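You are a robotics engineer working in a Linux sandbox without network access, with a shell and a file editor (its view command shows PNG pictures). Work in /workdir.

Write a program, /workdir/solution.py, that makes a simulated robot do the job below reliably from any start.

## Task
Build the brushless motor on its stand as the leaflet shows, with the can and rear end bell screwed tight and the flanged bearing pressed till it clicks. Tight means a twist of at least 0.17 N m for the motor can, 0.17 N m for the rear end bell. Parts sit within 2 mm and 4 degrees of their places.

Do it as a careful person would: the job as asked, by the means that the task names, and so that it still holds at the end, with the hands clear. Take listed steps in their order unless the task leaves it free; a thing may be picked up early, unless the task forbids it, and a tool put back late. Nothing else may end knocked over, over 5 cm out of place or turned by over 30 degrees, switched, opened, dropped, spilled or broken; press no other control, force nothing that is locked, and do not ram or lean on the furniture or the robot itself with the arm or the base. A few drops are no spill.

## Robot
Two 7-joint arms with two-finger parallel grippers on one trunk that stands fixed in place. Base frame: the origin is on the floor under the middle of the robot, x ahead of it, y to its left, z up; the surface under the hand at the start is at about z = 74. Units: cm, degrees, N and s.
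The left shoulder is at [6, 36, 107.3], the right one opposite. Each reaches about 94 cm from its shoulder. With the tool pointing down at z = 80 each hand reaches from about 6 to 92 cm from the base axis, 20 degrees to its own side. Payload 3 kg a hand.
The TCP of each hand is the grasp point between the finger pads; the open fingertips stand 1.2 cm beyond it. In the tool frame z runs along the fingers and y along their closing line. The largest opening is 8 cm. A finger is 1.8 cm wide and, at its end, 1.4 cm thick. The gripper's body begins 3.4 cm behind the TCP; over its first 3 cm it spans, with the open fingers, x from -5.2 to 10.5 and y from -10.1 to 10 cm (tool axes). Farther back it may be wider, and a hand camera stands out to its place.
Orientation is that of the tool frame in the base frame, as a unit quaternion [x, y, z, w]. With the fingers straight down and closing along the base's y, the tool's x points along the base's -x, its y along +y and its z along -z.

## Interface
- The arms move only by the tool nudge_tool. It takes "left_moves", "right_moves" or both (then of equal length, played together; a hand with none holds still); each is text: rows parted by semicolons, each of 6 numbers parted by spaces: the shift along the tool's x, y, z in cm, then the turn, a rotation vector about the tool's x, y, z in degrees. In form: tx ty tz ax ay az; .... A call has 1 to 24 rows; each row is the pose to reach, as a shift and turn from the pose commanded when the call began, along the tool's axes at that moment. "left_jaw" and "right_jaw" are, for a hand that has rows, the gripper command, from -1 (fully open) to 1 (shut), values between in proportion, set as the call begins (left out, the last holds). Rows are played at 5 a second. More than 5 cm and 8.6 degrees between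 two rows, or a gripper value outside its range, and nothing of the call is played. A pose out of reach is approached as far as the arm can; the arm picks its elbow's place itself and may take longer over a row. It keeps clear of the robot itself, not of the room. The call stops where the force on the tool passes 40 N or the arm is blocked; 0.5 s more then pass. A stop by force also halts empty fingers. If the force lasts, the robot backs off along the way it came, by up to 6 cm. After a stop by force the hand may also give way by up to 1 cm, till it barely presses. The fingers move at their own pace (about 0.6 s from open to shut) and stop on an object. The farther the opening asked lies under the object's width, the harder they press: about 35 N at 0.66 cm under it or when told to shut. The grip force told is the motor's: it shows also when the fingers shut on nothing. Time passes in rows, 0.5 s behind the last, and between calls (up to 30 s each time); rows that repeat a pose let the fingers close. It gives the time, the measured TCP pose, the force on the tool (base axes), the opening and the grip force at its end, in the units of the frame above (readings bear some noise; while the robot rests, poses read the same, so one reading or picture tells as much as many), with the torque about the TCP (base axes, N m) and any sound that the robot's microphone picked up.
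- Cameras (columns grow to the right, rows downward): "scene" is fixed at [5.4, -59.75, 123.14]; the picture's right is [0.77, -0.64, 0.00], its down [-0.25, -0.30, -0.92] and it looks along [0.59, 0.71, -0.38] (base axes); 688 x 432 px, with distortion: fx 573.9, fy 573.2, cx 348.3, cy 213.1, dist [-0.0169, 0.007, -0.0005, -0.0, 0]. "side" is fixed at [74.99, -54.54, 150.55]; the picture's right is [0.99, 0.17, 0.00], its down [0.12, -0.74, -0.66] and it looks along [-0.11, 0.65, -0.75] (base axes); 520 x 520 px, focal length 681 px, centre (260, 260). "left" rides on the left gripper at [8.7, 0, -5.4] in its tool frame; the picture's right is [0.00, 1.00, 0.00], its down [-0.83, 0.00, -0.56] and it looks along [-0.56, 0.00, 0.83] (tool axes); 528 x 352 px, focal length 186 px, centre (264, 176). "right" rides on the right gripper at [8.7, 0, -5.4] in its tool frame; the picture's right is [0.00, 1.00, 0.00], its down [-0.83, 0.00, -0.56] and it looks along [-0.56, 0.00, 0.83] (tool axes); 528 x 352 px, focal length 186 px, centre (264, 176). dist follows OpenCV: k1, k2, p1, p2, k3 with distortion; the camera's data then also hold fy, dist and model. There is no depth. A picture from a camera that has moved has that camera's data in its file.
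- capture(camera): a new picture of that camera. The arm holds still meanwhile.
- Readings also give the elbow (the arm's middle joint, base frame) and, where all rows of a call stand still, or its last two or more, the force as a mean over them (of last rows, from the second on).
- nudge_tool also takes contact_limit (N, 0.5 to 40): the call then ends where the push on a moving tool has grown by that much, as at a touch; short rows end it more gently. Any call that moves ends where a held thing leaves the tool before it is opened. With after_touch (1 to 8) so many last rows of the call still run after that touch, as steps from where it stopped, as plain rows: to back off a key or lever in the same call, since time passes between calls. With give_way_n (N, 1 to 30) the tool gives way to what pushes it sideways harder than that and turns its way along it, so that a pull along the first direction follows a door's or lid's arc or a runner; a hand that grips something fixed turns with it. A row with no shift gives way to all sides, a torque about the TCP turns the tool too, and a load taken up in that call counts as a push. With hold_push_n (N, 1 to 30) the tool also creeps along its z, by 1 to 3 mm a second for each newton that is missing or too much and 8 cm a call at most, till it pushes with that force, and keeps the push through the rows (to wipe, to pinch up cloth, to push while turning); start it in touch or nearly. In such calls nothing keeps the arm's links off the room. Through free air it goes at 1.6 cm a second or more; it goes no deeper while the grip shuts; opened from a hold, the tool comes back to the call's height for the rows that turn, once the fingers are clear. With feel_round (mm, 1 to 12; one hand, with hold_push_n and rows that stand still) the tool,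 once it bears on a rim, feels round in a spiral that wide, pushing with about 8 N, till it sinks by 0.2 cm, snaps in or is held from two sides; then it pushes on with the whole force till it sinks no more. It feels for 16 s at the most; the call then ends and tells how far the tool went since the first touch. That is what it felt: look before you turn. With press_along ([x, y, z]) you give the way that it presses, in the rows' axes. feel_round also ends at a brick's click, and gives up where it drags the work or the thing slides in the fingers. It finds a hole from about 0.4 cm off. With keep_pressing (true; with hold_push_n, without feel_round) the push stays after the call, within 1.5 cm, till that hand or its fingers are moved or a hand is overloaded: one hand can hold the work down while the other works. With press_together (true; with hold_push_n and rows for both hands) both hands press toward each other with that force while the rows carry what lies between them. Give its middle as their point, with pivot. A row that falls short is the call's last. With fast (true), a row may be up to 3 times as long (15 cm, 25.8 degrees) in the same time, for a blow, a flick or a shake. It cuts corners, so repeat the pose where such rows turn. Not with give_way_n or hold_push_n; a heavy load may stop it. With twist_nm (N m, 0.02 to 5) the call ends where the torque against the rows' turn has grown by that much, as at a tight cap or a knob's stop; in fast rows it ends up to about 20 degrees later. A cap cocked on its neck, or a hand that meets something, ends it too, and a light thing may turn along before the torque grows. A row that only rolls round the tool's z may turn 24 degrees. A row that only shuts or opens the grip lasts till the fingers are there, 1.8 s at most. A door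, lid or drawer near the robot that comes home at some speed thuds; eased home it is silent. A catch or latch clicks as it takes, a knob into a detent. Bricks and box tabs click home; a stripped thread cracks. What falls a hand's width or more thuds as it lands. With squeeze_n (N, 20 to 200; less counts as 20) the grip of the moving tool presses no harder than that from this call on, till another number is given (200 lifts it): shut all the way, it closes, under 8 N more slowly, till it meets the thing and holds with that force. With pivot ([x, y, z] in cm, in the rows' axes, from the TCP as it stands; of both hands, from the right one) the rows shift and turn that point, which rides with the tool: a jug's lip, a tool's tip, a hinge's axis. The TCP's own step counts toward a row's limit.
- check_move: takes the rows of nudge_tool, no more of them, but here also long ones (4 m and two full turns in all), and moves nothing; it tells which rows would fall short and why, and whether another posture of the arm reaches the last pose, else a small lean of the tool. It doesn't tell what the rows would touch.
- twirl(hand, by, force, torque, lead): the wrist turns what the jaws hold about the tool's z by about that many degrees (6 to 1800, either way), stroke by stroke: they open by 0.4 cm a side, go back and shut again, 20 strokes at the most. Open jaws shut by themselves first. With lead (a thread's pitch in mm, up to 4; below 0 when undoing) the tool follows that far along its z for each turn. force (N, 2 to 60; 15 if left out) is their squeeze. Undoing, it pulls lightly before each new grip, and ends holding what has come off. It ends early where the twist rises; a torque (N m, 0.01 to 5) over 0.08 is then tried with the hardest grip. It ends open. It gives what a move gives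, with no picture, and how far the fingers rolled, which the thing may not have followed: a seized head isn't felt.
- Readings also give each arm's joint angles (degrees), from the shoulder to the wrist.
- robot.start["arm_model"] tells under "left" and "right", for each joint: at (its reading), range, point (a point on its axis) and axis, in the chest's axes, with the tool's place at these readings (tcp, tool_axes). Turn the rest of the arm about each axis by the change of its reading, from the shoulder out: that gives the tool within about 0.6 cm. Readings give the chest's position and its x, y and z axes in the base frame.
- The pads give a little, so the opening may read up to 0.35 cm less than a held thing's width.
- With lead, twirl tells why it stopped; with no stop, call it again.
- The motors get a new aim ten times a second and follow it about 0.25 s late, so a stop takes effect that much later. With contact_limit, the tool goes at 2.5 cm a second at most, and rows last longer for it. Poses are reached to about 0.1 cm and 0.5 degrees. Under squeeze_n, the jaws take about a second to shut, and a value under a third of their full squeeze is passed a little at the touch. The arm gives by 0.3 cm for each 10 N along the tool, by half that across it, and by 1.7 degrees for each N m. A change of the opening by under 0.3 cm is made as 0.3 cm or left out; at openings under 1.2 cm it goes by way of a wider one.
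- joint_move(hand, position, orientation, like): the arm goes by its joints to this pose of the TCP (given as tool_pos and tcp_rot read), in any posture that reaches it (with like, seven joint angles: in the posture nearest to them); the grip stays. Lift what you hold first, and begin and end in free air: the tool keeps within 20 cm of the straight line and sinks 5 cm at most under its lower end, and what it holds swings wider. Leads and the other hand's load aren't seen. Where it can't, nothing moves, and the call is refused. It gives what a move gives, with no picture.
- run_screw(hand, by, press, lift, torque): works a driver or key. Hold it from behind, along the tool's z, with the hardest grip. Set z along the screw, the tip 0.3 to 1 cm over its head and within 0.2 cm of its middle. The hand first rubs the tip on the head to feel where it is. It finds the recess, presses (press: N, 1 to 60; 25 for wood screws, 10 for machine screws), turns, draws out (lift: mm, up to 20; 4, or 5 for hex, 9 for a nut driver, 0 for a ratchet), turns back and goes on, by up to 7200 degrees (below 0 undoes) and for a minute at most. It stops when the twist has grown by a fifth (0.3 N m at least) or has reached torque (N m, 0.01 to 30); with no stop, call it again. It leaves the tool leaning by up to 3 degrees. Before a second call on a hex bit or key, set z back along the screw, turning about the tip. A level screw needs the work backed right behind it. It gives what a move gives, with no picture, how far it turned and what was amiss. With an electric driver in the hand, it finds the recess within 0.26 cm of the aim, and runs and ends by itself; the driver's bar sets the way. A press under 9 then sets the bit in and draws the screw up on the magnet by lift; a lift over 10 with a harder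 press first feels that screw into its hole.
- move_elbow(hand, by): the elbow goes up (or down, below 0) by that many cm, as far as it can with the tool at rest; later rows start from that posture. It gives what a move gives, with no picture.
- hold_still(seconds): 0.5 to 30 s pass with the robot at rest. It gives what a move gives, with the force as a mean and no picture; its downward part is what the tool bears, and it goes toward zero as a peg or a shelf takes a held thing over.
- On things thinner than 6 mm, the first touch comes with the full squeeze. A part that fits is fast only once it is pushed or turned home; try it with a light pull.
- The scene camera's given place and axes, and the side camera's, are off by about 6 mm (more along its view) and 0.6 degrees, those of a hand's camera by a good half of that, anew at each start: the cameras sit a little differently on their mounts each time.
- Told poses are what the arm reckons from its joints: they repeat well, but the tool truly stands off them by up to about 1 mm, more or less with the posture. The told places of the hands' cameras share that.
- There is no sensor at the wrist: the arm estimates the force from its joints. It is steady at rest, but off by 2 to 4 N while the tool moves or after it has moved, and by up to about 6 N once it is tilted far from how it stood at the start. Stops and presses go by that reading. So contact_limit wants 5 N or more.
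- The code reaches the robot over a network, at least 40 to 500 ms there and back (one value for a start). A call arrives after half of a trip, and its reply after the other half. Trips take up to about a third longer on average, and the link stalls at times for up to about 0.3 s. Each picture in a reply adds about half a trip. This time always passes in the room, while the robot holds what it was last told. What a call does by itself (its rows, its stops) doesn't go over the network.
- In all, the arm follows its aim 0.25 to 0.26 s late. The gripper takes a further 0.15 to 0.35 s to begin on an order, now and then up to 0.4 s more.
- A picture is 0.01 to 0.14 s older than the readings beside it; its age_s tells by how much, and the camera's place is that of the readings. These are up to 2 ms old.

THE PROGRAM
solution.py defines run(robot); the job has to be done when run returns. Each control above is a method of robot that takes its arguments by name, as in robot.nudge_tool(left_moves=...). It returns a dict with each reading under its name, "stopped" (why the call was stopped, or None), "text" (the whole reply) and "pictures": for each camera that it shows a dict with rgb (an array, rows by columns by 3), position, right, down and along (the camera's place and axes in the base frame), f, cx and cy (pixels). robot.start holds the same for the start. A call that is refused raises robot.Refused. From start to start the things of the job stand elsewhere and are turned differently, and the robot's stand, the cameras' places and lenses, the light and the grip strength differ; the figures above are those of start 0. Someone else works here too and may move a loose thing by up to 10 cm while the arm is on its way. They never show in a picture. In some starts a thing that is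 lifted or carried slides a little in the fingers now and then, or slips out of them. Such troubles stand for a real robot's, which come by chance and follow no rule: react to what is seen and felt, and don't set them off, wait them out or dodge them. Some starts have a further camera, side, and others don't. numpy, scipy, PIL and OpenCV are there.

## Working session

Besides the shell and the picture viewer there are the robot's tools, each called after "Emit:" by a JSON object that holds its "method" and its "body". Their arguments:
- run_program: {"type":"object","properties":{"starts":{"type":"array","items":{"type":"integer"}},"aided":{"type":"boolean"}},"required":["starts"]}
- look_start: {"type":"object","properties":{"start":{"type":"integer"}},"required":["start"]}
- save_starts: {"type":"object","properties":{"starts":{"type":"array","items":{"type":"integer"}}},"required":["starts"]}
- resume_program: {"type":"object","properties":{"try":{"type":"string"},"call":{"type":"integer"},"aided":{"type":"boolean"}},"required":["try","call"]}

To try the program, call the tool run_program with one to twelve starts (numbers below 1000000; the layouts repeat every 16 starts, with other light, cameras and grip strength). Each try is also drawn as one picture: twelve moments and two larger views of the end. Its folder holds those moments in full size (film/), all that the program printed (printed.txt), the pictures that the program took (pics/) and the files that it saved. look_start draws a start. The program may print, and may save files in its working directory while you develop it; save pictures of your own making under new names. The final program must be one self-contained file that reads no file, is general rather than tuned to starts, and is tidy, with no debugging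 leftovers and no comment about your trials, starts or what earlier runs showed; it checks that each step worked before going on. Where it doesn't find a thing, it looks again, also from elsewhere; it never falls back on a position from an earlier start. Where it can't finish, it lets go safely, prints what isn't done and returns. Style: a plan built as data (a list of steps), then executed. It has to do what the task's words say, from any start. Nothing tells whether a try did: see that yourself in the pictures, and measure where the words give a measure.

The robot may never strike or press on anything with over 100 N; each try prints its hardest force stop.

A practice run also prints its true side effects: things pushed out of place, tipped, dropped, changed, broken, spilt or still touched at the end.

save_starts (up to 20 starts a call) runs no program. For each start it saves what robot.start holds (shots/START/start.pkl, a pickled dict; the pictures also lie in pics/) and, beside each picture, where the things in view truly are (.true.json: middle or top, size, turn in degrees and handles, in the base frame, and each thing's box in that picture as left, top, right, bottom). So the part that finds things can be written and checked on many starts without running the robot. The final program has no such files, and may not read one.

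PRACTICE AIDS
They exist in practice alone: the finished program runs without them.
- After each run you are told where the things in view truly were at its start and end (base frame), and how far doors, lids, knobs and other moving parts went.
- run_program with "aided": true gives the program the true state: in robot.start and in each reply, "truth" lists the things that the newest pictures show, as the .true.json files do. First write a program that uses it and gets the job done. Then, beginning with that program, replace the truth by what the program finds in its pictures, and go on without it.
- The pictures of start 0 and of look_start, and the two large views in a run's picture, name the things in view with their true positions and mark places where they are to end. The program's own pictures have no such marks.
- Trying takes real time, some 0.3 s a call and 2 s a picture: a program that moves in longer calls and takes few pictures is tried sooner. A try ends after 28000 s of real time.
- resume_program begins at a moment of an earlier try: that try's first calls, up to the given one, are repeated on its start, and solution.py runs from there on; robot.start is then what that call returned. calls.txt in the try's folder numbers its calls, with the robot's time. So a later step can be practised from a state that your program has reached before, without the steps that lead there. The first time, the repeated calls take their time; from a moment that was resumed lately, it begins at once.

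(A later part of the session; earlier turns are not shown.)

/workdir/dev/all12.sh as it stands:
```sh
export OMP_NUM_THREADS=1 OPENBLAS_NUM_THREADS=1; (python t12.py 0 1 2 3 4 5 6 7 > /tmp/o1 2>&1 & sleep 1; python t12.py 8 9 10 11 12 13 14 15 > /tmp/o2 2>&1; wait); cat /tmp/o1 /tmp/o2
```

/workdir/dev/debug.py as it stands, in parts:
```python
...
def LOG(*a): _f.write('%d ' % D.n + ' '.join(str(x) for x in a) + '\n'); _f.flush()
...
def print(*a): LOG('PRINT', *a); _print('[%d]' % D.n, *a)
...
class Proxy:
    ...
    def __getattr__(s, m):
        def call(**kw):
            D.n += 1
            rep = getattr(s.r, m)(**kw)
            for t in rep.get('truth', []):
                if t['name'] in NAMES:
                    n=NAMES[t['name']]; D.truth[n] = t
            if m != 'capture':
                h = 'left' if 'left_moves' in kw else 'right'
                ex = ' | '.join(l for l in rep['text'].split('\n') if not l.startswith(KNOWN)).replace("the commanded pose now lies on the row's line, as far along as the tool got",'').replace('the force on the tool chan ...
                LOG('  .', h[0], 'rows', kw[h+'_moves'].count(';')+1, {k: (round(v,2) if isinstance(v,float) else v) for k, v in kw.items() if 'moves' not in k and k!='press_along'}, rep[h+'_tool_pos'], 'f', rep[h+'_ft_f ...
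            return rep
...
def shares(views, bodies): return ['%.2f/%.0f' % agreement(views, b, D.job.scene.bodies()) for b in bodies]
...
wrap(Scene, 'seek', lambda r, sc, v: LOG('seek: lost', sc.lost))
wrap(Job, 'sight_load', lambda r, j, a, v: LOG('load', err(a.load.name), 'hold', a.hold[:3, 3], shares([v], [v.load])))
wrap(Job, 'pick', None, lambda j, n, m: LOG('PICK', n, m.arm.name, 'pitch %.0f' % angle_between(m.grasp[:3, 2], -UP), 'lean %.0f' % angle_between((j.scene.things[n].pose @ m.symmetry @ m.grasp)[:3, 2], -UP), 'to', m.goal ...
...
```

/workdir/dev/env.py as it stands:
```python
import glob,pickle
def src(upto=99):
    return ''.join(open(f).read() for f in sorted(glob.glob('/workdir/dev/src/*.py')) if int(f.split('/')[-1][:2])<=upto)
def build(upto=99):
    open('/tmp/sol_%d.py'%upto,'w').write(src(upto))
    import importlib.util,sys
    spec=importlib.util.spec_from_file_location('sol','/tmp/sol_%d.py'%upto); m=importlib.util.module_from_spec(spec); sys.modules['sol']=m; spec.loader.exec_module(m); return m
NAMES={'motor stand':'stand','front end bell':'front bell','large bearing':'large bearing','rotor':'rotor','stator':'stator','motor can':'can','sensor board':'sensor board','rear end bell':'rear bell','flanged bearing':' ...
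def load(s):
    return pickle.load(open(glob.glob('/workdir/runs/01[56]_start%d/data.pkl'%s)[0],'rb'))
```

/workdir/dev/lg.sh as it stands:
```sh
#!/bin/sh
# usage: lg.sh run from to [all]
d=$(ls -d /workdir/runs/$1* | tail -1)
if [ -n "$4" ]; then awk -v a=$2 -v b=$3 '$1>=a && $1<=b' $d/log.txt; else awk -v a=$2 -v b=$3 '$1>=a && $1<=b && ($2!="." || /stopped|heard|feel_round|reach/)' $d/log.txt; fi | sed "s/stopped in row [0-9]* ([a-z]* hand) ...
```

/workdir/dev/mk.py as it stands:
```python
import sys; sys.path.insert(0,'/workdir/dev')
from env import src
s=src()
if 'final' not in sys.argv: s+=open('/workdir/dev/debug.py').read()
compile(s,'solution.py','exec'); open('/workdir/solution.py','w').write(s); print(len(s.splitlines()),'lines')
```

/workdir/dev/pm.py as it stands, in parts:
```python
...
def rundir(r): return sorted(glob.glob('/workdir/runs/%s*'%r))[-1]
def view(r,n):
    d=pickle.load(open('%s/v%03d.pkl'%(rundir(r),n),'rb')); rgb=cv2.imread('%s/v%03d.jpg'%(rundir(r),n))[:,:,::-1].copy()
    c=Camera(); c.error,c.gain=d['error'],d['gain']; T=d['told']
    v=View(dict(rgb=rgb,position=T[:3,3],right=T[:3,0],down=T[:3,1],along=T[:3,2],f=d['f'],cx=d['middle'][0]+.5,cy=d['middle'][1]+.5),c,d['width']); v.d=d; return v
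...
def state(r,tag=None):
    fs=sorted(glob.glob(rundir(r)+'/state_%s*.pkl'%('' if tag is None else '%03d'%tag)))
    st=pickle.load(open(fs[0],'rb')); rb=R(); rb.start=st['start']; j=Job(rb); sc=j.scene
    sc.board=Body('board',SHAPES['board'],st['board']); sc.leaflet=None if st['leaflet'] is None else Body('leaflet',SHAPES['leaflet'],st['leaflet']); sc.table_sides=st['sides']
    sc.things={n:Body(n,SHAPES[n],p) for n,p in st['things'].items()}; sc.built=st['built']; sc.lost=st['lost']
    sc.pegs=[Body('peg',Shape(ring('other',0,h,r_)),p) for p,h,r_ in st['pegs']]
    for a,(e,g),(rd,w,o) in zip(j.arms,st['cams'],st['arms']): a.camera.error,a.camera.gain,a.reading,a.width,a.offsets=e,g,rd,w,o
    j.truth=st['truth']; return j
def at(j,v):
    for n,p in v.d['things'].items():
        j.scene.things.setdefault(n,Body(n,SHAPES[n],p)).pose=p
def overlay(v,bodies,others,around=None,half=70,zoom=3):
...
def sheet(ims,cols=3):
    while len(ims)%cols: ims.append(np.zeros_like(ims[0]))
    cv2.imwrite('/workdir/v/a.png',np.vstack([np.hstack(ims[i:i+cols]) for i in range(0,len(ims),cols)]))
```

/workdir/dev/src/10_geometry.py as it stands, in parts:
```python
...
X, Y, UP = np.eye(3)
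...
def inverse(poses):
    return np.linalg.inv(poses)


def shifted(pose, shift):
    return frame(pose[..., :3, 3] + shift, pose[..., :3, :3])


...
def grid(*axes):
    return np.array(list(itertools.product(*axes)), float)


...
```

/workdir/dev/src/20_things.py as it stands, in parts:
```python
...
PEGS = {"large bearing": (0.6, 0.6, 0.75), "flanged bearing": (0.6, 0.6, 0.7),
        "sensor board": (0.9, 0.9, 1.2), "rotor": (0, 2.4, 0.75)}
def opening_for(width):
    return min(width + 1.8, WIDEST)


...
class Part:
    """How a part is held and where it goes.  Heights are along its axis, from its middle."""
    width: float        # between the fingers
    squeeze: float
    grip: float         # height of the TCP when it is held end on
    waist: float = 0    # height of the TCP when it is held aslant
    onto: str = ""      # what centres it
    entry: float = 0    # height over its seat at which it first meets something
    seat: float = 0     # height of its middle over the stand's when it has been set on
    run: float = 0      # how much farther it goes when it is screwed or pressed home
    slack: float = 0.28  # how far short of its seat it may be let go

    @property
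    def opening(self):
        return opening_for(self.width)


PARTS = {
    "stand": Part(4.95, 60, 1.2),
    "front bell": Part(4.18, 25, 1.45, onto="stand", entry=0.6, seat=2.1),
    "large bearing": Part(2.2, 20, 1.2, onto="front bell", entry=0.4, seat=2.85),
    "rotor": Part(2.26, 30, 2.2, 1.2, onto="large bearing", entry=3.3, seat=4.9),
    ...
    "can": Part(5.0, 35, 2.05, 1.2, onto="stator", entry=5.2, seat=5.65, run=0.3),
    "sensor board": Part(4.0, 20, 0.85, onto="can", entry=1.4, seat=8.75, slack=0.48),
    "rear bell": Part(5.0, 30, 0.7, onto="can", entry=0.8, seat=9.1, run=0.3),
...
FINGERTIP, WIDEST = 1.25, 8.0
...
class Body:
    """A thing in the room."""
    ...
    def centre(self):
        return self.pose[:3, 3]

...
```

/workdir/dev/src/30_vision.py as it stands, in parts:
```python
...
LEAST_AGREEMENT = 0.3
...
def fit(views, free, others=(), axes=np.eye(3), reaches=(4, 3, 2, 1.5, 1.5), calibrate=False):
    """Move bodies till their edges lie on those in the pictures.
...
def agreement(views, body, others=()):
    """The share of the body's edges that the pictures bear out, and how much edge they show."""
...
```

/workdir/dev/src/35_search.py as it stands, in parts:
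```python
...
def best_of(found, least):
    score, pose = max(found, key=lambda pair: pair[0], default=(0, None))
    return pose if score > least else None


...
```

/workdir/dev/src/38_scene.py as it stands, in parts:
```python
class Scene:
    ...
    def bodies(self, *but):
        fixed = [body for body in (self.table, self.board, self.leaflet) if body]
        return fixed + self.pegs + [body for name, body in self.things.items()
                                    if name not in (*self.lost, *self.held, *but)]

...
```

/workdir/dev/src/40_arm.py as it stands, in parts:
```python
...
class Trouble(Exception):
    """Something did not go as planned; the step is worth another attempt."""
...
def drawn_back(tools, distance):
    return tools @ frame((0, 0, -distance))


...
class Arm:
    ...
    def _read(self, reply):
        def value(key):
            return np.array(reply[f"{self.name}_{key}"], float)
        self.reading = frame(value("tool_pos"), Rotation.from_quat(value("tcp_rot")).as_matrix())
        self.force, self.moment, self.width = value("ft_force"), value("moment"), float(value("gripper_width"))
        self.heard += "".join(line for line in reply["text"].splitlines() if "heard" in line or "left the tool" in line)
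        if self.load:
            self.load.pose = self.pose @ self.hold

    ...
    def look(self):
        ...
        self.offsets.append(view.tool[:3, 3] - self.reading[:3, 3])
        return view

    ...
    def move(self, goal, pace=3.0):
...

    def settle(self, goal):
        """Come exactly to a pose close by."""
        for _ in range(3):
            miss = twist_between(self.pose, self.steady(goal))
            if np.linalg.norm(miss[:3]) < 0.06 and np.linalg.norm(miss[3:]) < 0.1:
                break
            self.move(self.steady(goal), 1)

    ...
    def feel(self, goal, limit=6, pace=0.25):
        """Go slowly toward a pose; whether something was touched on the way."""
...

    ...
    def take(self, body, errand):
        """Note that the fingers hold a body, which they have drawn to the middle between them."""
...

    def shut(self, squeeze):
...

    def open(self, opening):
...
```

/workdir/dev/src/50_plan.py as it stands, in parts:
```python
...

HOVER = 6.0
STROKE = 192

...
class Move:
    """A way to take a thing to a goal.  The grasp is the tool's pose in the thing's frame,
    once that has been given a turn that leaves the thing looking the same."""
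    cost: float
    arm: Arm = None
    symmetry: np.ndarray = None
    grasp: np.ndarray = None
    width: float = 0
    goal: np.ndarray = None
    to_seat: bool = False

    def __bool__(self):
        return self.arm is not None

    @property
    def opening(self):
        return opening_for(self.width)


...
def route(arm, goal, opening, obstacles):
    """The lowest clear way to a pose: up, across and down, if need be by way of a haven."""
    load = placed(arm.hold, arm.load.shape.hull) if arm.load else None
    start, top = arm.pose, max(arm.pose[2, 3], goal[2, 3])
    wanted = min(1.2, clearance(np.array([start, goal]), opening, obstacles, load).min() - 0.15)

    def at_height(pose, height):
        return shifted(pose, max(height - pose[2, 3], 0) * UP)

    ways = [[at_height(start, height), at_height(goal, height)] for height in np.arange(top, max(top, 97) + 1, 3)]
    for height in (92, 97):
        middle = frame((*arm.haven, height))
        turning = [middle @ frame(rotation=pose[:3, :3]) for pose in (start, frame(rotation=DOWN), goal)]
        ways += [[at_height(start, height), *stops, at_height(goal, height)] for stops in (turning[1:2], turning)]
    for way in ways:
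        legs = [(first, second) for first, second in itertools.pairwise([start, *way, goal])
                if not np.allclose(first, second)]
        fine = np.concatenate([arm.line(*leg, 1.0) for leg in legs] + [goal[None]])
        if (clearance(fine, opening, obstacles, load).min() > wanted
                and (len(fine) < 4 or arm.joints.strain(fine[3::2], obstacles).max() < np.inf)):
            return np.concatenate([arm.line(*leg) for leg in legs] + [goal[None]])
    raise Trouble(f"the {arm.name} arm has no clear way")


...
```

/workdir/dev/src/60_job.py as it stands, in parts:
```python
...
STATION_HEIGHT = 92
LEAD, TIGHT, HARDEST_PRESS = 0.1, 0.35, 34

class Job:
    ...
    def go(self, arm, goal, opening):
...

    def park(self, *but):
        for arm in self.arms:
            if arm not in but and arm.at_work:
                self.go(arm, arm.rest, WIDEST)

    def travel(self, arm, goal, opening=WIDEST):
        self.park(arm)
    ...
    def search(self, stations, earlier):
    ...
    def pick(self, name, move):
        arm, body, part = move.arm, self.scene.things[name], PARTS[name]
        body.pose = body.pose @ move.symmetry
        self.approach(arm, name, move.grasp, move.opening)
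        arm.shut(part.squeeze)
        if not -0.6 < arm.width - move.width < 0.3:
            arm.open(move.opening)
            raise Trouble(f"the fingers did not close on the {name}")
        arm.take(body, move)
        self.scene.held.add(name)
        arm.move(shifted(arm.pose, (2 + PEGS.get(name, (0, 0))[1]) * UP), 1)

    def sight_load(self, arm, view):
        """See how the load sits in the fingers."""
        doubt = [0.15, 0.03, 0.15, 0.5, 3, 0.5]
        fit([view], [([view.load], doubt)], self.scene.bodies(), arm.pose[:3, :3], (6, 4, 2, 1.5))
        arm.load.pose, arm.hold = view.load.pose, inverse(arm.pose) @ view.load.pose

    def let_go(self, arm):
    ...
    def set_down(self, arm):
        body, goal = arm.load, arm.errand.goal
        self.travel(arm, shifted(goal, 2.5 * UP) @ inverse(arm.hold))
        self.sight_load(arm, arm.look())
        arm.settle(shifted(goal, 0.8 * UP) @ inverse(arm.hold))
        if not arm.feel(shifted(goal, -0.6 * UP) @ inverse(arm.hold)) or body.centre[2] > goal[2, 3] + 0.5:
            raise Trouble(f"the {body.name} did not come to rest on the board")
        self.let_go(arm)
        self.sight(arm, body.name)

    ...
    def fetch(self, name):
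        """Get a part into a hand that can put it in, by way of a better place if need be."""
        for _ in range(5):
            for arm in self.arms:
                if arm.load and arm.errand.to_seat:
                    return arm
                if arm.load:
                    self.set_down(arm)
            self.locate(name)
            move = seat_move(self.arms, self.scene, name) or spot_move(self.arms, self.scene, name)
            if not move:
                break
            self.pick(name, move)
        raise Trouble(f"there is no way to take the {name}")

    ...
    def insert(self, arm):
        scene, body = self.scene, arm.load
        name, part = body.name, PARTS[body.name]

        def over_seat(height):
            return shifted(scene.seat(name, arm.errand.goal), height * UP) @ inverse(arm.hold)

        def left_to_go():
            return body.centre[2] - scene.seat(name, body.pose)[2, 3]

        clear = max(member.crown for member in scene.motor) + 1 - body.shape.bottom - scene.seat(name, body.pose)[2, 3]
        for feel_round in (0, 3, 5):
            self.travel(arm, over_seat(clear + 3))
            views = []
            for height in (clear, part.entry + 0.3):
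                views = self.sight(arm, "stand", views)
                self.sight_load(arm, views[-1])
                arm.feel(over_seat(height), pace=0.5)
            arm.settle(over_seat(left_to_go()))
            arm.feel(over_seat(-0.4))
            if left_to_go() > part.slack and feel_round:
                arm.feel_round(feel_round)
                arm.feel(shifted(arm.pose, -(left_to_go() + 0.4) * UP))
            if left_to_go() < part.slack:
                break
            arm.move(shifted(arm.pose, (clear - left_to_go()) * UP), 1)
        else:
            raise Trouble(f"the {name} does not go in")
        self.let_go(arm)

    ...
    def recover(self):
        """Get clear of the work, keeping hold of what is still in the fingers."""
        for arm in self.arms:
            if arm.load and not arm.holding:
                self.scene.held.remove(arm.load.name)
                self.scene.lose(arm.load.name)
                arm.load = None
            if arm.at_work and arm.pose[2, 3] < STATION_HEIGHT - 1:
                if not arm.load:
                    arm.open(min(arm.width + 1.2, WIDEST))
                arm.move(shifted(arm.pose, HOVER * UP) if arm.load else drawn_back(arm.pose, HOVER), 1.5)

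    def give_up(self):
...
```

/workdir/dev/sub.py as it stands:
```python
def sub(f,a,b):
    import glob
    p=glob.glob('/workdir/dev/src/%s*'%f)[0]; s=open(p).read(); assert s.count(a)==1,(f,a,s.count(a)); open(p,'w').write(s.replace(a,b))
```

```bash
cd /workdir/dev; python - <<'E'
from sub import sub
sub('20','''    slack: float = 0.28  # how far short of its seat it may be let go
''','''    dip: float = 0      # how much lower the fingers go for a thin part, unless they touch what it lies on
''')
sub('20','Part(4.0, 20, 0.85, onto="can", entry=1.4, seat=8.75, slack=0.48)','Part(4.0, 20, 1.15, onto="can", entry=1.4, seat=8.75, dip=0.3)')
sub('60','LEAD, TIGHT,','SLACK = 0.28\nLEAD, TIGHT,')
sub('60','left_to_go() > part.slack','left_to_go() > slack')
sub('60','left_to_go() < part.slack','left_to_go() < slack')
sub('60','''        for feel_round in (0, 3, 5):
''','''        slack = SLACK + 0.7 * part.dip
        for feel_round in (0, 3, 5):
''')
sub('60','''        arm.shut(part.squeeze)
        if not -0.6''','''        if part.dip:
            arm.feel(shifted(arm.pose, -part.dip * UP))
        arm.shut(part.squeeze)
        if not -0.6''')
sub('60','''        """See how the load sits in the fingers."""
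        doubt = [0.15, 0.03, 0.15, 0.5, 3, 0.5]
        fit([view], [([view.load], doubt)], self.scene.bodies(), arm.pose[:3, :3], (6, 4, 2, 1.5))
        arm.load.pose, arm.hold = view.load.pose, inverse(arm.pose) @ view.load.pose
''','''        """See how the load sits in the fingers, where it may have slid."""
        load, others, axes, found = view.load, self.scene.bodies(), arm.pose[:3, :3], []
        for along, across in grid([0, -0.6, 0.6, -1.2, 1.2], [0, 0.5, 1, 1.5, 2]):
            load.pose = shifted(arm.load.pose, axes @ (along, 0, across))
            fit([view], [([load], [0.15, 0.03, 0.15, 0.5, 3, 0.5])], others, axes, (6, 4, 2, 1.5))
            found.append((agreement([view], load, others)[0] - 0.1 * bool(found), load.pose))
            if found[-1][0] > 0.7:
                break
        pose = best_of(found, 0.6 * LEAST_AGREEMENT)
        if pose is None:
            arm.errand = arm.errand.undone()
            raise Trouble(f"the {load.name} has shifted in the fingers")
        arm.load.pose, arm.hold = pose, inverse(arm.pose) @ pose
''')
sub('60','''        else:
            raise Trouble(f"the {name} does not go in")''','''        else:
            arm.errand = arm.errand.undone()
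            raise Trouble(f"the {name} does not go in")''')
sub('50','''    to_seat: bool = False

''','''    to_seat: bool = False
    origin: np.ndarray = None

''')
sub('50','''        return opening_for(self.width)

''','''        return opening_for(self.width)

    def undone(self):
        """The move that takes the thing back to where it was picked up."""
        return replace(self, goal=self.origin, to_seat=False)

''')
sub('60','arm.take(body, move)','arm.take(body, replace(move, origin=body.pose))')
sub('60','''        self.travel(arm, shifted(goal, 2.5 * UP) @ inverse(arm.hold))
        self.sight_load(arm, arm.look())
        arm.settle(shifted(goal, 0.8 * UP) @ inverse(arm.hold))
''','''        peg = PEGS.get(body.name, (0, 0))[1]
        self.travel(arm, shifted(goal, (2.5 + peg) * UP) @ inverse(arm.hold))
        self.sight_load(arm, arm.look())
        arm.settle(shifted(goal, (0.8 + peg) * UP) @ inverse(arm.hold))
''')
sub('60','''            if arm.at_work and arm.pose[2, 3] < STATION_HEIGHT - 1:
                if not arm.load:
                    arm.open(min(arm.width + 1.2, WIDEST))
                arm.move(shifted(arm.pose, HOVER * UP) if arm.load else drawn_back(arm.pose, HOVER), 1.5)
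''','''            rise = min(HOVER, CEILING - arm.pose[2, 3])
            if rise > 0.5:
                if not arm.load:
                    arm.open(min(arm.width + 1.2, WIDEST))
                arm.move(shifted(arm.pose, rise * UP) if arm.load else drawn_back(arm.pose, rise), 1.5)
''')
sub('60','''            if arm.load:
                self.set_down(arm)
        self.park()''','''            if arm.load:
                arm.errand = arm.errand.undone()
                self.set_down(arm)
        self.park()''')
sub('50','HOVER = 6.0\n','HOVER, CEILING = 6.0, 97\n')
sub('50','max(top, 97)','max(top, CEILING)')
sub('50','for height in (92, 97)','for height in (CEILING - 5, CEILING)')
# posture
sub('40','''        self.heard += "".join''','''        self.angles = value("joint angles")
        self.heard += "".join''')
sub('40','''    def settle(self, goal):''','''    def unwind(self):
        """At rest: undo the swivel that the upper arm has gathered on its ways."""
        if abs(self.angles[2]) > 15:
            self._read(self.robot.joint_move(
                hand=self.name, position=list(self.rest[:3, 3]), like=list(self.angles * (0, 1, 0, 1, 0, 1, 0)),
                orientation=list(Rotation.from_matrix(self.rest[:3, :3]).as_quat())))

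    def settle(self, goal):''')
sub('60','''                self.go(arm, arm.rest, WIDEST)
''','''                self.go(arm, arm.rest, WIDEST)
                arm.unwind()
''')
E
python - <<'E'
p='/workdir/dev/debug.py'; s=open(p).read()
s=s.replace("""            if m != 'capture':
""","""            if m == 'joint_move': LOG('  . joint_move', rep[kw['hand']+'_tool_pos'], [round(x) for x in rep[kw['hand']+'_joint angles']], rep['stopped'])
            elif m != 'capture':
""").replace("shares([v], [v.load])","shares([v], [Body(a.load.name, a.load.shape, a.load.pose)]) if not setattr(v.load, 'pose', a.load.pose + 0) and False else shares([v], [v.load])")
s=s.replace("shares([v], [Body(a.load.name, a.load.shape, a.load.pose)]) if not setattr(v.load, 'pose', a.load.pose + 0) and False else shares([v], [v.load])","setattr(v.load, 'pose', a.load.pose) or shares([v], [v.load])")
open(p,'w').write(s)
E
python mk.py; time sh all12.sh | cut -c1-220
```

```text
1846 lines
0 [0. 0.] can: r p90 w6.3 lean 6>0 c1.8 | can: l p60 w5.0 lean 30>60 c1.3 t 21
1 [0. 0.] can: r p60 w5.0 lean 29>60 c1.2 t 18
2 [0. 0.] front bell seat l p15 w4.2 lean 3>15 c2.0 | can: r p120 w5.0 lean 28>30 c3.8 | can: l p60 w5.0 lean 30>60 c1.3 t 18
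3 [0. 0.] can: l p60 w5.0 lean 30>60 c1.6 | rear bell seat r p30 w5.0 lean 19>30 c2.4 t 16
4 [0. 0.] can: l p90 w5.0 lean 13>0 c1.6 | can seat l p30 w5.0 lean 60>30 c4.9 | rear bell seat l p15 w5.0 lean 2>15 c1.1 t 17
5 [ 0. inf] can: l p90 w6.3 lean 24>0 c2.3 | can: r p60 w5.0 lean 30>60 c1.2 | sensor board seat r p15 w4.0 lean 15>15 c1.3 t 21
6 [0. 0.] stator: r p75 w4.0 lean 14>15 c2.6 | stator: r p60 w4.0 lean 30>60 c1.4 | can: l p90 w5.0 lean 1>0 c1.6 | can: r p60 w5.0 lean 31>60 c1.1 t 49
7 [inf inf] stand r p15 w5.0 lean 15>15 c1.5 | large bearing seat l p15 w2.2 lean 15>15 c1.9 | stator seat l p30 w4.0 lean 12>30 c1.9 | can seat l p30 w5.0 lean 59>30 c3.2 t 14
8 [0. 0.] front bell seat l p30 w4.2 lean 18>30 c2.1 | can: l p60 w5.0 lean 29>60 c2.0 t 15
9 [0.  0.1] can: l p105 w5.0 lean 8>15 c2.0 | can seat r p30 w5.0 lean 60>30 c3.6 t 19
10 [0.  0.6] stator: l p60 w4.0 lean 31>60 c2.0 | can: l p90 w6.3 lean 6>0 c1.9 | can: l p45 w5.0 lean 45>45 c1.5 t 26
11 [0. 0.] can seat l p30 w5.0 lean 59>30 c3.0 t 11
12 [0.2 inf] can: r p60 w5.0 lean 29>60 c1.1 | sensor board seat l p15 w4.0 lean 15>15 c1.3 t 16
13 [ 0. inf] can: l p60 w5.0 lean 31>60 c1.8 | sensor board seat l p15 w4.0 lean 15>15 c1.2 t 16
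14 [0. 0.] can: l p60 w5.0 lean 33>60 c2.2 | rear bell seat r p15 w5.0 lean 2>15 c1.1 t 16
15 [0. 0.] can: l p60 w5.0 lean 33>60 c2.6 t 15
real	2m54.915s
user	4m51.721s
sys	0m7.015s
```

```bash
cd /workdir/dev; python - <<'E'
from sub import sub
sub('60','''        pose = best_of(found, 0.6 * LEAST_AGREEMENT)
        if pose is None:
            arm.errand = arm.errand.undone()
            raise Trouble(f"the {load.name} has shifted in the fingers")
        arm.load.pose, arm.hold = pose, inverse(arm.pose) @ pose
''','''        pose = best_of(found, 0.6 * LEAST_AGREEMENT)
        if pose is not None:
            arm.load.pose, arm.hold = pose, inverse(arm.pose) @ pose
        return pose is not None
''')
sub('60','"""See how the load sits in the fingers, where it may have slid."""','"""See how the load sits in the fingers, where it may have slid; whether that could be made out."""')
sub('60','''                self.sight_load(arm, views[-1])
''','''                if not self.sight_load(arm, views[-1]):
                    arm.errand = arm.errand.undone()
                    raise Trouble(f"the {name} has shifted in the fingers")
''')
sub('60','''        self.sight_load(arm, arm.look())
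        arm.settle(shifted(goal, (0.8 + peg) * UP) @ inverse(arm.hold))
        if not arm.feel(shifted(goal, -0.6 * UP) @ inverse(arm.hold)) or body.centre[2] > goal[2, 3] + 0.5:
''','''        leeway = 0.5 if self.sight_load(arm, arm.look()) else 2.5
        arm.settle(shifted(goal, (leeway + 0.3 + peg) * UP) @ inverse(arm.hold))
        if not arm.feel(shifted(goal, -0.6 * UP) @ inverse(arm.hold)) or body.centre[2] > goal[2, 3] + leeway:
''')
E
python mk.py
```

```text
1847 lines
```

Emit:
{"method": "run_program", "body": {"starts": [0,2,5,12,8,9,10,13,14,15], "aided": true}}

```text
start 0: the program ran to its end; ended at 886 s after 396 calls; force stops 0; side effects: none; picture: runs/028_start0/film.png
truly, at the start (base frame, cm): motor stand middle [48.2, -5.6, 76.7], turned 50.0 degrees; front end bell middle [60.2, 5.3, 75.6], turned 7.0 degrees; large bearing middle [66.7, 21.6, 75.7], turned -88.0 degrees; rotor middle [57.5, 13.8, 79.8], turned -88.0 degrees; stator middle [67.4, 3.9, 77.2], turned -51.0 degrees; sensor board middle [67.7, -12.4, 75.9], turned -88.0 degrees; motor can middle [78.6, -16.0, 76.5], turned 14.0 degrees; rear end bell middle [74.8, 16.0, 75.4], turned 122.0 degrees; flanged bearing middle [58.2, -12.6, 75.7], turned -88.0 degrees; blue parts board middle [59.7, 4.4, 75.6], turned -88.0 degrees; motor leaflet middle [91.6, -6.0, 87.3], turned -94.0 degrees
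truly, at the end (base frame, cm): motor stand middle [48.3, -5.6, 76.7], turned 49.0 degrees; front end bell middle [48.2, -5.6, 78.8], turned 47.0 degrees; large bearing middle [48.2, -5.6, 79.5], turned -98.0 degrees; rotor middle [48.2, -5.7, 81.6], turned -86.0 degrees; stator middle [48.1, -5.7, 82.0], turned -58.0 degrees; sensor board middle [67.7, -12.4, 75.9], turned -88.0 degrees; motor can middle [70.4, -0.7, 77.3], turned 13.0 degrees; rear end bell middle [74.9, 16.0, 75.4], turned 122.0 degrees; flanged bearing middle [58.2, -12.6, 75.7], turned -88.0 degrees
[196] Trouble: the can does not go in
[246] Trouble: the can does not go in
[293] Trouble: the can does not go in
[337] Trouble: the can does not go in
[384] Trouble: the can does not go in
[396] Not done: put on the motor can; screw the motor can tight; lay the sensor board on; put on the rear end bell; screw the rear end bell tight; put in the flanged bearing; press the flanged bearing till it clicks; take the hands away

start 2: the program ran to its end; ended at 329 s after 139 calls; force stops 0; side effects: none; picture: runs/028_start2/film.png
truly, at the start (base frame, cm): motor stand middle [64.1, 1.4, 76.7], turned 53.0 degrees; front end bell middle [81.5, 17.3, 75.5], turned -19.0 degrees; large bearing middle [74.6, 25.6, 75.7], turned -91.0 degrees; rotor middle [65.0, 18.2, 79.8], turned -91.0 degrees; stator middle [61.9, 28.2, 77.2], turned 15.0 degrees; sensor board middle [74.2, -8.4, 75.9], turned -91.0 degrees; motor can middle [88.0, -3.4, 76.5], turned 132.0 degrees; rear end bell middle [56.7, 13.7, 75.7], turned -177.0 degrees; flanged bearing middle [64.7, -8.3, 75.7], turned -91.0 degrees; blue parts board middle [66.9, 8.7, 75.6], turned -91.0 degrees
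truly, at the end (base frame, cm): motor stand middle [64.1, 1.4, 76.7], turned 53.0 degrees; front end bell middle [64.1, 1.4, 78.8], turned -127.0 degrees; large bearing middle [64.1, 1.3, 79.5], turned -93.0 degrees; rotor middle [64.1, 1.3, 81.6], turned -96.0 degrees; stator middle [64.0, 1.2, 82.0], turned 13.0 degrees; sensor board middle [74.2, -8.4, 75.9], turned -91.0 degrees; motor can middle [87.9, -3.5, 76.5], turned 133.0 degrees; rear end bell middle [56.7, 13.7, 75.7], turned -177.0 degrees; flanged bearing middle [64.7, -8.3, 75.7], turned -91.0 degrees
[120] Trouble: the right arm did not get where it was going
[122] Trouble: the right arm did not get where it was going
[124] Trouble: the right arm did not get where it was going
[126] Trouble: the right arm did not get where it was going
[128] Trouble: the right arm did not get where it was going
[139] Not done: put on the motor can; screw the motor can tight; lay the sensor board on; put on the rear end bell; screw the rear end bell tight; put in the flanged bearing; press the flanged bearing till it clicks; take the hands away

start 5: the program ran to its end; ended at 875 s after 418 calls; force stops 0; side effects: none; picture: runs/028_start5/film.png
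truly, at the start (base frame, cm): motor stand middle [75.7, 7.5, 76.7], turned -89.0 degrees; front end bell middle [64.7, 9.5, 75.6], turned 168.0 degrees; large bearing middle [77.8, 24.6, 75.7], turned -89.0 degrees; rotor middle [68.5, 16.8, 79.8], turned -89.0 degrees; stator middle [59.9, 24.1, 77.2], turned 82.0 degrees; sensor board middle [78.6, -9.4, 75.9], turned -89.0 degrees; motor can middle [89.3, 24.3, 76.5], turned 24.0 degrees; rear end bell middle [61.4, -4.1, 75.7], turned 18.0 degrees; flanged bearing middle [69.1, -9.7, 75.7], turned -89.0 degrees; blue parts board middle [70.7, 7.4, 75.6], turned -89.0 degrees
truly, at the end (base frame, cm): motor stand middle [75.7, 7.4, 76.7], turned -90.0 degrees; front end bell middle [75.7, 7.4, 78.8], turned 88.0 degrees; large bearing middle [75.7, 7.4, 79.5], turned -93.0 degrees; rotor middle [75.8, 7.3, 81.6], turned -88.0 degrees; stator middle [75.7, 7.3, 82.0], turned 82.0 degrees; sensor board middle [75.8, 7.3, 85.5], turned -92.0 degrees; motor can middle [75.7, 7.4, 82.1], turned -41.0 degrees; rear end bell middle [75.7, 7.4, 85.5], turned 20.0 degrees; flanged bearing middle [75.7, 7.4, 86.5], turned -82.0 degrees
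[418] The motor is built.

start 12: the program ran to its end; ended at 605 s after 331 calls; force stops 0; side effects: none; picture: runs/028_start12/film.png
truly, at the start (base frame, cm): motor stand middle [78.8, 11.6, 76.7], turned 4.0 degrees; front end bell middle [57.6, 10.4, 75.6], turned -142.0 degrees; large bearing middle [74.9, 21.9, 75.7], turned -95.0 degrees; rotor middle [64.8, 15.2, 79.8], turned -95.0 degrees; stator middle [58.6, 22.1, 77.2], turned -121.0 degrees; sensor board middle [72.1, -11.9, 75.9], turned -95.0 degrees; motor can middle [61.3, 2.6, 77.3], turned 71.0 degrees; rear end bell middle [55.9, -5.4, 75.7], turned -78.0 degrees; flanged bearing middle [62.6, -11.2, 75.7], turned -95.0 degrees; blue parts board middle [66.0, 5.6, 75.6], turned -95.0 degrees; motor leaflet middle [96.3, 3.0, 87.3], turned -87.0 degrees
truly, at the end (base frame, cm): motor stand middle [78.8, 11.5, 76.7], turned 2.0 degrees; front end bell middle [78.8, 11.5, 78.8], turned -180.0 degrees; large bearing middle [78.8, 11.5, 79.5], turned -98.0 degrees; rotor middle [78.8, 11.5, 81.6], turned -96.0 degrees; stator middle [78.8, 11.5, 82.0], turned -130.0 degrees; sensor board middle [78.8, 11.5, 85.5], turned -96.0 degrees; motor can middle [78.8, 11.5, 82.1], turned -141.0 degrees; rear end bell middle [78.8, 11.5, 85.5], turned -69.0 degrees; flanged bearing middle [78.8, 11.5, 86.5], turned -99.0 degrees
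[331] The motor is built.

start 8: the program ran to its end; ended at 145 s after 58 calls; force stops 0; side effects: none; picture: runs/028_start8/film.png
truly, at the start (base frame, cm): motor stand middle [55.4, -4.2, 76.7], turned 45.0 degrees; front end bell middle [80.6, 8.0, 75.3], turned -154.0 degrees; large bearing middle [71.4, 16.2, 75.7], turned -80.0 degrees; rotor middle [63.3, 7.2, 79.8], turned -80.0 degrees; stator middle [57.9, 15.7, 77.2], turned -107.0 degrees; sensor board middle [77.2, -17.3, 75.9], turned -80.0 degrees; motor can middle [70.7, 4.8, 77.3], turned 142.0 degrees; rear end bell middle [57.0, -15.1, 75.7], turned -66.0 degrees; flanged bearing middle [67.8, -18.9, 75.7], turned -80.0 degrees; blue parts board middle [66.9, -1.9, 75.6], turned -80.0 degrees
truly, at the end (base frame, cm): motor stand middle [55.4, -4.2, 76.7], turned 45.0 degrees; front end bell middle [66.8, 10.7, 75.6], turned 14.0 degrees; large bearing middle [71.4, 16.2, 75.7], turned -80.0 degrees; rotor middle [63.3, 7.2, 79.8], turned -80.0 degrees; stator middle [57.9, 15.7, 77.2], turned -107.0 degrees; sensor board middle [77.2, -17.3, 75.9], turned -80.0 degrees; motor can middle [71.1, 4.7, 77.3], turned -41.0 degrees; rear end bell middle [57.0, -15.1, 75.7], turned -66.0 degrees; flanged bearing middle [67.8, -18.9, 75.7], turned -80.0 degrees
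[46] Trouble: the stand is not where it was
[56] Trouble: the front bell slipped out of the fingers
[56] Trouble: the left arm has no clear way
[56] Trouble: the left arm has no clear way
[56] Trouble: the left arm has no clear way
[58] Not done: set the front end bell in the stand; put in the large bearing; put in the rotor; lower the stator over it; put on the motor can; screw the motor can tight; lay the sensor board on; put on the rear end bell; screw the rear end bell tight; put in the flanged bearing; press the flanged bearing till it clicks; take the hands away

start 9: the program ran to its end; ended at 669 s after 331 calls; force stops 0; side effects: none; picture: runs/028_start9/film.png
truly, at the start (base frame, cm): motor stand middle [46.7, -5.8, 76.7], turned 72.0 degrees; front end bell middle [74.2, 11.8, 75.6], turned -27.0 degrees; large bearing middle [69.0, 20.4, 75.7], turned -98.0 degrees; rotor middle [58.5, 14.4, 79.8], turned -98.0 degrees; stator middle [66.0, 12.6, 77.2], turned 78.0 degrees; sensor board middle [64.1, -13.2, 75.9], turned -98.0 degrees; motor can middle [73.7, 1.2, 77.1], turned -30.0 degrees; rear end bell middle [51.9, 9.3, 75.7], turned -4.0 degrees; flanged bearing middle [54.7, -11.8, 75.7], turned -98.0 degrees; blue parts board middle [59.1, 4.7, 75.6], turned -98.0 degrees; motor leaflet middle [89.5, 2.5, 87.3], turned -89.0 degrees
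truly, at the end (base frame, cm): motor stand middle [46.7, -5.8, 76.7], turned 71.0 degrees; front end bell middle [46.7, -5.8, 78.8], turned -111.0 degrees; large bearing middle [46.7, -5.8, 79.5], turned -101.0 degrees; rotor middle [46.7, -5.8, 81.6], turned -102.0 degrees; stator middle [46.8, -5.8, 82.0], turned 74.0 degrees; sensor board middle [46.7, -5.8, 85.5], turned -96.0 degrees; motor can middle [46.7, -5.8, 82.1], turned 145.0 degrees; rear end bell middle [46.7, -5.8, 85.5], turned 6.0 degrees; flanged bearing middle [46.7, -5.8, 86.5], turned -97.0 degrees
[331] The motor is built.

start 10: the program ran to its end; ended at 755 s after 395 calls; force stops 0; side effects: none; picture: runs/028_start10/film.png
truly, at the start (base frame, cm): motor stand middle [73.2, 5.1, 76.7], turned -30.0 degrees; front end bell middle [57.6, 29.6, 75.6], turned 176.0 degrees; large bearing middle [75.4, 30.3, 75.7], turned -97.0 degrees; rotor middle [65.1, 24.0, 79.8], turned -97.0 degrees; stator middle [68.9, 39.9, 76.0], turned -1.0 degrees; sensor board middle [71.3, -3.4, 75.9], turned -97.0 degrees; motor can middle [80.5, 23.1, 77.3], turned -175.0 degrees; rear end bell middle [60.9, 8.7, 75.7], turned -79.0 degrees; flanged bearing middle [61.9, -2.3, 75.7], turned -97.0 degrees; blue parts board middle [65.9, 14.3, 75.6], turned -97.0 degrees; motor leaflet middle [96.2, 14.1, 87.3], turned -93.0 degrees
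truly, at the end (base frame, cm): motor stand middle [73.1, 5.0, 76.7], turned -31.0 degrees; front end bell middle [73.2, 4.9, 78.8], turned 146.0 degrees; large bearing middle [73.2, 4.9, 79.5], turned -105.0 degrees; rotor middle [73.2, 4.9, 81.6], turned -100.0 degrees; stator middle [73.1, 4.9, 82.0], turned -43.0 degrees; sensor board middle [73.2, 4.9, 85.5], turned -96.0 degrees; motor can middle [73.2, 4.9, 82.1], turned 105.0 degrees; rear end bell middle [73.2, 4.9, 85.5], turned -82.0 degrees; flanged bearing middle [73.2, 4.9, 86.5], turned -131.0 degrees
[395] The motor is built.

start 13: the program ran to its end; ended at 803 s after 373 calls; force stops 0; side effects: none; picture: runs/028_start13/film.png
truly, at the start (base frame, cm): motor stand middle [58.3, 31.4, 76.7], turned -139.0 degrees; front end bell middle [54.1, 18.0, 75.6], turned -61.0 degrees; large bearing middle [70.0, 32.7, 75.7], turned -80.0 degrees; rotor middle [62.0, 23.6, 79.8], turned -80.0 degrees; stator middle [72.4, 25.0, 77.2], turned -11.0 degrees; sensor board middle [76.1, -0.8, 75.9], turned -80.0 degrees; motor can middle [80.6, 10.2, 77.3], turned 60.0 degrees; rear end bell middle [58.3, 1.9, 75.7], turned 97.0 degrees; flanged bearing middle [66.7, -2.5, 75.7], turned -80.0 degrees; blue parts board middle [65.7, 14.6, 75.6], turned -80.0 degrees
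truly, at the end (base frame, cm): motor stand middle [58.3, 31.3, 76.7], turned -140.0 degrees; front end bell middle [58.3, 31.3, 78.8], turned -142.0 degrees; large bearing middle [58.3, 31.2, 79.5], turned -83.0 degrees; rotor middle [58.3, 31.3, 81.6], turned -86.0 degrees; stator middle [58.3, 31.3, 82.0], turned -18.0 degrees; sensor board middle [58.3, 31.3, 85.5], turned -88.0 degrees; motor can middle [58.3, 31.3, 82.1], turned -142.0 degrees; rear end bell middle [58.3, 31.3, 85.5], turned 93.0 degrees; flanged bearing middle [58.3, 31.3, 86.5], turned -82.0 degrees
[200] Trouble: the sensor board slipped out of the fingers
[241] Trouble: the sensor board does not sit right
[373] The motor is built.

start 14: the program ran to its end; ended at 888 s after 412 calls; force stops 0; side effects: none; picture: runs/028_start14/film.png
truly, at the start (base frame, cm): motor stand middle [52.8, 16.0, 76.7], turned -173.0 degrees; front end bell middle [53.1, -5.3, 75.6], turned -102.0 degrees; large bearing middle [70.1, 16.1, 75.7], turned -89.0 degrees; rotor middle [60.8, 8.4, 79.8], turned -89.0 degrees; stator middle [75.0, 8.5, 77.2], turned 90.0 degrees; sensor board middle [70.9, -17.9, 75.9], turned -89.0 degrees; motor can middle [52.8, 3.4, 77.3], turned 136.0 degrees; rear end bell middle [78.7, -14.1, 75.4], turned -39.0 degrees; flanged bearing middle [61.4, -18.1, 75.7], turned -89.0 degrees; blue parts board middle [63.0, -1.1, 75.6], turned -89.0 degrees; motor leaflet middle [96.3, -5.4, 87.3], turned -92.0 degrees
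truly, at the end (base frame, cm): motor stand middle [52.9, 16.0, 76.7], turned -174.0 degrees; front end bell middle [53.0, 16.0, 78.8], turned -176.0 degrees; large bearing middle [53.0, 16.0, 79.5], turned -95.0 degrees; rotor middle [53.0, 16.0, 81.6], turned -91.0 degrees; stator middle [53.0, 16.0, 82.0], turned 87.0 degrees; sensor board middle [53.0, 16.0, 85.5], turned -94.0 degrees; motor can middle [53.0, 16.0, 82.1], turned -147.0 degrees; rear end bell middle [53.0, 16.0, 85.5], turned -41.0 degrees; flanged bearing middle [53.0, 16.0, 86.5], turned -87.0 degrees
[163] Trouble: the stand is not where it was
[412] The motor is built.

start 15: the program ran to its end; ended at 773 s after 387 calls; force stops 0; side effects: none; picture: runs/028_start15/film.png
truly, at the start (base frame, cm): motor stand middle [59.4, -1.7, 76.7], turned 54.0 degrees; front end bell middle [75.5, 11.2, 75.6], turned -73.0 degrees; large bearing middle [69.9, 14.4, 75.7], turned -91.0 degrees; rotor middle [60.3, 7.0, 79.8], turned -91.0 degrees; stator middle [60.4, 14.5, 77.2], turned -91.0 degrees; sensor board middle [69.5, -19.6, 75.9], turned -91.0 degrees; motor can middle [71.1, 0.1, 77.3], turned 140.0 degrees; rear end bell middle [52.4, 13.5, 75.7], turned 9.0 degrees; flanged bearing middle [60.0, -19.5, 75.7], turned -91.0 degrees; blue parts board middle [62.2, -2.5, 75.6], turned -91.0 degrees
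truly, at the end (base frame, cm): motor stand middle [59.5, -1.7, 76.7], turned 54.0 degrees; front end bell middle [59.5, -1.6, 78.8], turned -129.0 degrees; large bearing middle [59.5, -1.6, 79.5], turned -94.0 degrees; rotor middle [59.5, -1.6, 81.6], turned -93.0 degrees; stator middle [59.5, -1.6, 82.0], turned -93.0 degrees; sensor board middle [59.5, -1.6, 85.5], turned -94.0 degrees; motor can middle [59.5, -1.6, 82.1], turned 92.0 degrees; rear end bell middle [59.5, -1.6, 85.5], turned 7.0 degrees; flanged bearing middle [59.5, -1.6, 86.5], turned -94.0 degrees
[36] Trouble: the front bell slipped out of the fingers
[158] Trouble: the can did not come to rest on the board
[165] Trouble: the can did not come to rest on the board
[172] Trouble: the can did not come to rest on the board
[387] The motor is built.
```

```bash
cd /workdir/dev; python sum.py 028; W=150 sh lg.sh 028_start0 96 108 all;  W=150 sh lg.sh 028_start0 160 182 all
```

```text
028_start0 27:lost(large bearing) 51:feel(front bell) 51:STOP 185:feel(can) 194:feel(can) 235:feel(can) 244:feel(can) 282:feel(can) 291:feel(can) 326:feel(can) 335:feel(can) 350:lost(stand) 371:feel(can) 382:feel(can)
028_start10 
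028_start12 
028_start13 200:STOP 200:lost(sensor board)
028_start14 46:feel(front bell) 46:STOP 120:lost(stand) 163:lost(stand)
028_start15 36:STOP 36:lost(front bell)
028_start2 120:reach 122:reach 124:reach 126:reach 128:reach
028_start5 50:feel(front bell) 50:STOP
028_start8 46:lost(stand) 56:thud 56:STOP 56:lost(front bell)
028_start9 46:feel(front bell) 46:STOP
96 . l rows 7 {cl: 8} [57.5, 13.81, 85.02] f [-3.0, -0.5, -1.4] mz -0.02 w 3.99  
97 sight True rotor est [57.49 13.68 79.8 ] tilt 0.0 ERR [-0.01 -0.12 0. ] tt 0 [0.84/142]
98 . l rows 7 {cl: 8} [57.45, 13.9, 81.95] f [-1.5, 0.6, -2.1] mz 0.11 w 3.99  
99 sight True rotor est [57.49 13.68 79.82] tilt 0.0 ERR [-0.01 -0.12 0.02] tt 0 [0.79/115]
100 . l rows 2 {} [57.49, 13.76, 82.06] f [-1.8, 0.4, -2.6] mz 0.01 w 3.99  
101 . l rows 2 {} [57.47, 13.75, 81.95] f [-1.3, 0.1, -1.3] mz 0.1 w 3.99  
102 . l rows 2 {} [57.48, 13.88, 81.98] f [-1.8, 0.2, -1.5] mz 0.12 w 3.99  
103 . l rows 1 {squeeze_n: 30, left_jaw: 1} [57.49, 13.88, 81.97] f [-2.2, 0.2, -1.6] mz 0.13 w 2.25  
104 . l rows 6 {} [57.44, 13.87, 86.34] f [-1.0, 0.2, -3.7] mz -0.02 w 2.25  
105 . l rows 12 {} [48.21, -5.71, 91.1] f [-2.0, -0.2, -3.8] mz 0.08 w 2.25  
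106 motor True large bearing est [48.24 -5.73 79.59] tilt 0.0 ERR [ 0.04 -0.13 0.09] tt 0 [0.71/117, 0.78/268, 0.87/226]
106 load rotor est [48.19 -5.81 89.06] tilt 0.4 ERR [-0.01 -0.11 0.16] tt 1 hold [ 0.05 -0. 2.06] [0.72/134]
107 . l rows 7 {cl: 6} [48.28, -5.57, 88.01] f [-0.6, -2.3, -2.0] mz 0.11 w 2.25  
108 motor True large bearing est [48.21 -5.74 79.65] tilt 0.0 ERR [ 0.01 -0.14 0.15] tt 0 [0.63/115, 0.82/259, 0.85/207]
108 load rotor est [48.25 -5.7 85.99] tilt 0.4 ERR [-0.05 -0.1 0.19] tt 1 hold [ 0.05 -0.02 2.04] [0.86/127]
160 sight True can est [69.89 -0.21 77.09] tilt 86.5 ERR [ 0.09 -0.61 -0.21] tt 90 [0.61/172]
161 . r rows 6 {cl: 8} [70.33, -2.46, 77.52] f [-1.6, 0.0, -1.5] mz 0.19 w 6.78  
162 sight True can est [69.9 -0.33 77.22] tilt 85.7 ERR [ 0.1 -0.73 -0.08] tt 90 [0.50/187]
163 . r rows 2 {} [70.43, -2.44, 77.69] f [-1.1, 0.2, -2.3] mz 0.04 w 6.78  
164 . r rows 2 {} [70.39, -2.67, 77.59] f [-1.5, 1.5, -1.4] mz 0.21 w 6.78  
165 . r rows 2 {} [70.38, -2.5, 77.73] f [-2.8, 1.1, -2.7] mz 0.12 w 6.78  
166 . r rows 1 {squeeze_n: 35, right_jaw: 1} [70.38, -2.5, 77.73] f [-2.5, 1.1, -2.7] mz 0.14 w 4.91  
167 . r rows 4 {} [70.33, -2.48, 79.69] f [-2.1, 0.6, -4.7] mz 0.01 w 4.91  
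168 . r rows 18 {} [60.89, -4.06, 96.11] f [-1.2, 0.9, -2.6] mz 0.09 w 4.91  
169 . r rows 18 {} [48.46, -5.97, 96.08] f [-0.1, 1.4, -2.1] mz 0.19 w 4.91  
170 motor True stator est [48.28 -5.72 81.98] tilt 0.0 ERR [-0.12 -0.12 -0.02] tt 0 [0.56/69, 0.61/170, 0.00/0, 0.63/77, 0.70/180]
170 load can est [48.33 -5.61 93.75] tilt 1.4 ERR [-0.07 0.19 0.65] tt 176 hold [0.8 0.03 2.18] [0.61/170]
171 . r rows 7 {cl: 6} [48.34, -6.16, 92.98] f [-1.6, 1.0, -0.7] mz 0.18 w 4.91  
172 motor True stator est [48.32 -5.72 81.99] tilt 0.0 ERR [-0.08 -0.12 -0.01] tt 0 [0.45/80, 0.67/155, 0.00/0, 0.49/54, 0.48/185]
172 load can est [48.26 -5.74 90.66] tilt 0.5 ERR [-0.04 0.16 0.66] tt 177 hold [0.79 0.01 2.18] [0.61/169]
173 . r rows 6 {cl: 6} [48.37, -6.11, 90.62] f [-1.4, 0.1, -1.0] mz 0.16 w 4.91  TOUCH; 
174 . r rows 13 {cl: 6} [48.38, -6.11, 90.62] f [-1.6, -0.6, -0.3] mz -0.13 w 4.91  TOUCH; 
175 . r rows 4 {} [48.4, -6.12, 93.02] f [-1.8, 0.3, -3.2] mz 0.24 w 4.91  
176 . r rows 5 {} [48.46, -6.18, 96.06] f [-2.3, 0.2, -3.1] mz 0.01 w 4.91  
177 motor True stator est [48.35 -5.75 82. ] tilt 0.0 ERR [-0.05 -0.15 -0. ] tt 0 [0.56/64, 0.59/169, 0.00/0, 0.59/78, 0.67/182]
177 load can est [48.36 -5.74 93.71] tilt 0.3 ERR [-0.04 0.16 0.61] tt 177 hold [0.8 0.01 2.21] [0.60/169]
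178 . r rows 6 {cl: 6} [48.45, -6.14, 93.02] f [-1.4, 1.5, -0.9] mz 0.31 w 4.91  
179 motor True stator est [48.34 -5.73 81.98] tilt 0.0 ERR [-0.06 -0.13 -0.02] tt 0 [0.48/78, 0.62/156, 0.00/0, 0.49/56, 0.70/179]
179 load can est [48.33 -5.69 90.68] tilt 0.3 ERR [-0.07 0.11 0.68] tt 177 hold [0.79 0.02 2.21] [0.61/168]
180 . r rows 6 {cl: 6} [48.51, -6.13, 90.59] f [-0.7, 0.1, -1.1] mz 0.23 w 4.91  TOUCH; 
181 . r rows 2 {} [48.44, -6.21, 90.64] f [-0.6, -0.2, -1.7] mz 0.24 w 4.91  
182 . r rows 2 {} [48.44, -6.21, 90.64] f [-0.9, -0.2, -1.3] mz 0.24 w 4.91  
```

```bash
cd /workdir/dev; grep -E "can est|PICK can" ../runs/028_start0/log.txt | head -18 | cut -c1-150; python - <<'E'
from pm import *
import re
r='028_start0'; j=state(r)
ns=[int(l.split()[0]) for l in open(rundir(r)+'/log.txt') if re.search('sight True can|load can',l)][:8]
ims=[]
for n in ns[:6]:
    v=view(r,n); at(j,v); b=j.scene.things['can']
    ims.append(overlay(v,[b],j.scene.bodies(),half=90,zoom=2))
print(ns); sheet(ims,3)
E
```

```text
23     can est [ 78.38 -16.2   76.79] tilt 90.1 ERR [-0.22 -0.2   0.29] true tilt 90
138 PICK can right pitch 90 lean 6 to [69.83  0.35 77.29] False
141 sight True can est [ 78.56 -16.21  76.51] tilt 86.9 ERR [-0.04 -0.21  0.01] true tilt 90 ['0.48/161']
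143 sight True can est [ 78.56 -16.27  76.53] tilt 86.0 ERR [-0.04 -0.27  0.03] true tilt 90 ['0.53/146']
145 sight True can est [ 78.53 -16.24  76.54] tilt 87.1 ERR [-0.07 -0.24  0.04] true tilt 90 ['0.49/139']
151 load can est [69.91  0.29 79.79] tilt 90.7 ERR [ 0.01 -0.21 -0.01] true tilt 87 hold [-0.15 -0.06  2.15] ['0.38/109']
156 sight True can est [69.82  0.22 77.24] tilt 87.6 ERR [ 0.02 -0.18 -0.06] true tilt 90 ['0.45/161']
156 PICK can right pitch 30 lean 58 to [48.28 -5.76 82.9 ] True
158 sight True can est [69.89 -0.18 77.06] tilt 86.9 ERR [ 0.09 -0.58 -0.24] true tilt 90 ['0.68/195']
160 sight True can est [69.89 -0.21 77.09] tilt 86.5 ERR [ 0.09 -0.61 -0.21] true tilt 90 ['0.61/172']
162 sight True can est [69.9  -0.33 77.22] tilt 85.7 ERR [ 0.1  -0.73 -0.08] true tilt 90 ['0.50/187']
170 load can est [48.33 -5.61 93.75] tilt 1.4 ERR [-0.07  0.19  0.65] true tilt 176 hold [0.8  0.03 2.18] ['0.61/170']
172 load can est [48.26 -5.74 90.66] tilt 0.5 ERR [-0.04  0.16  0.66] true tilt 177 hold [0.79 0.01 2.18] ['0.61/169']
177 load can est [48.36 -5.74 93.71] tilt 0.3 ERR [-0.04  0.16  0.61] true tilt 177 hold [0.8  0.01 2.21] ['0.60/169']
179 load can est [48.33 -5.69 90.68] tilt 0.3 ERR [-0.07  0.11  0.68] true tilt 177 hold [0.79 0.02 2.21] ['0.61/168']
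189 load can est [48.34 -5.66 93.7 ] tilt 2.1 ERR [-0.06  0.14  0.6 ] true tilt 179 hold [0.71 0.01 2.32] ['0.57/167']
191 load can est [48.17 -5.74 90.72] tilt 0.3 ERR [-0.03  0.16  0.62] true tilt 178 hold [0.72 0.01 2.27] ['0.59/168']
200 load can est [69.86 -0.36 79.56] tilt 84.7 ERR [ 0.06 -0.66 -0.24] true tilt 94 hold [ 0.63 -0.01  2.42] ['0.57/179']
[141, 143, 145, 151, 156, 158, 160, 162]
```

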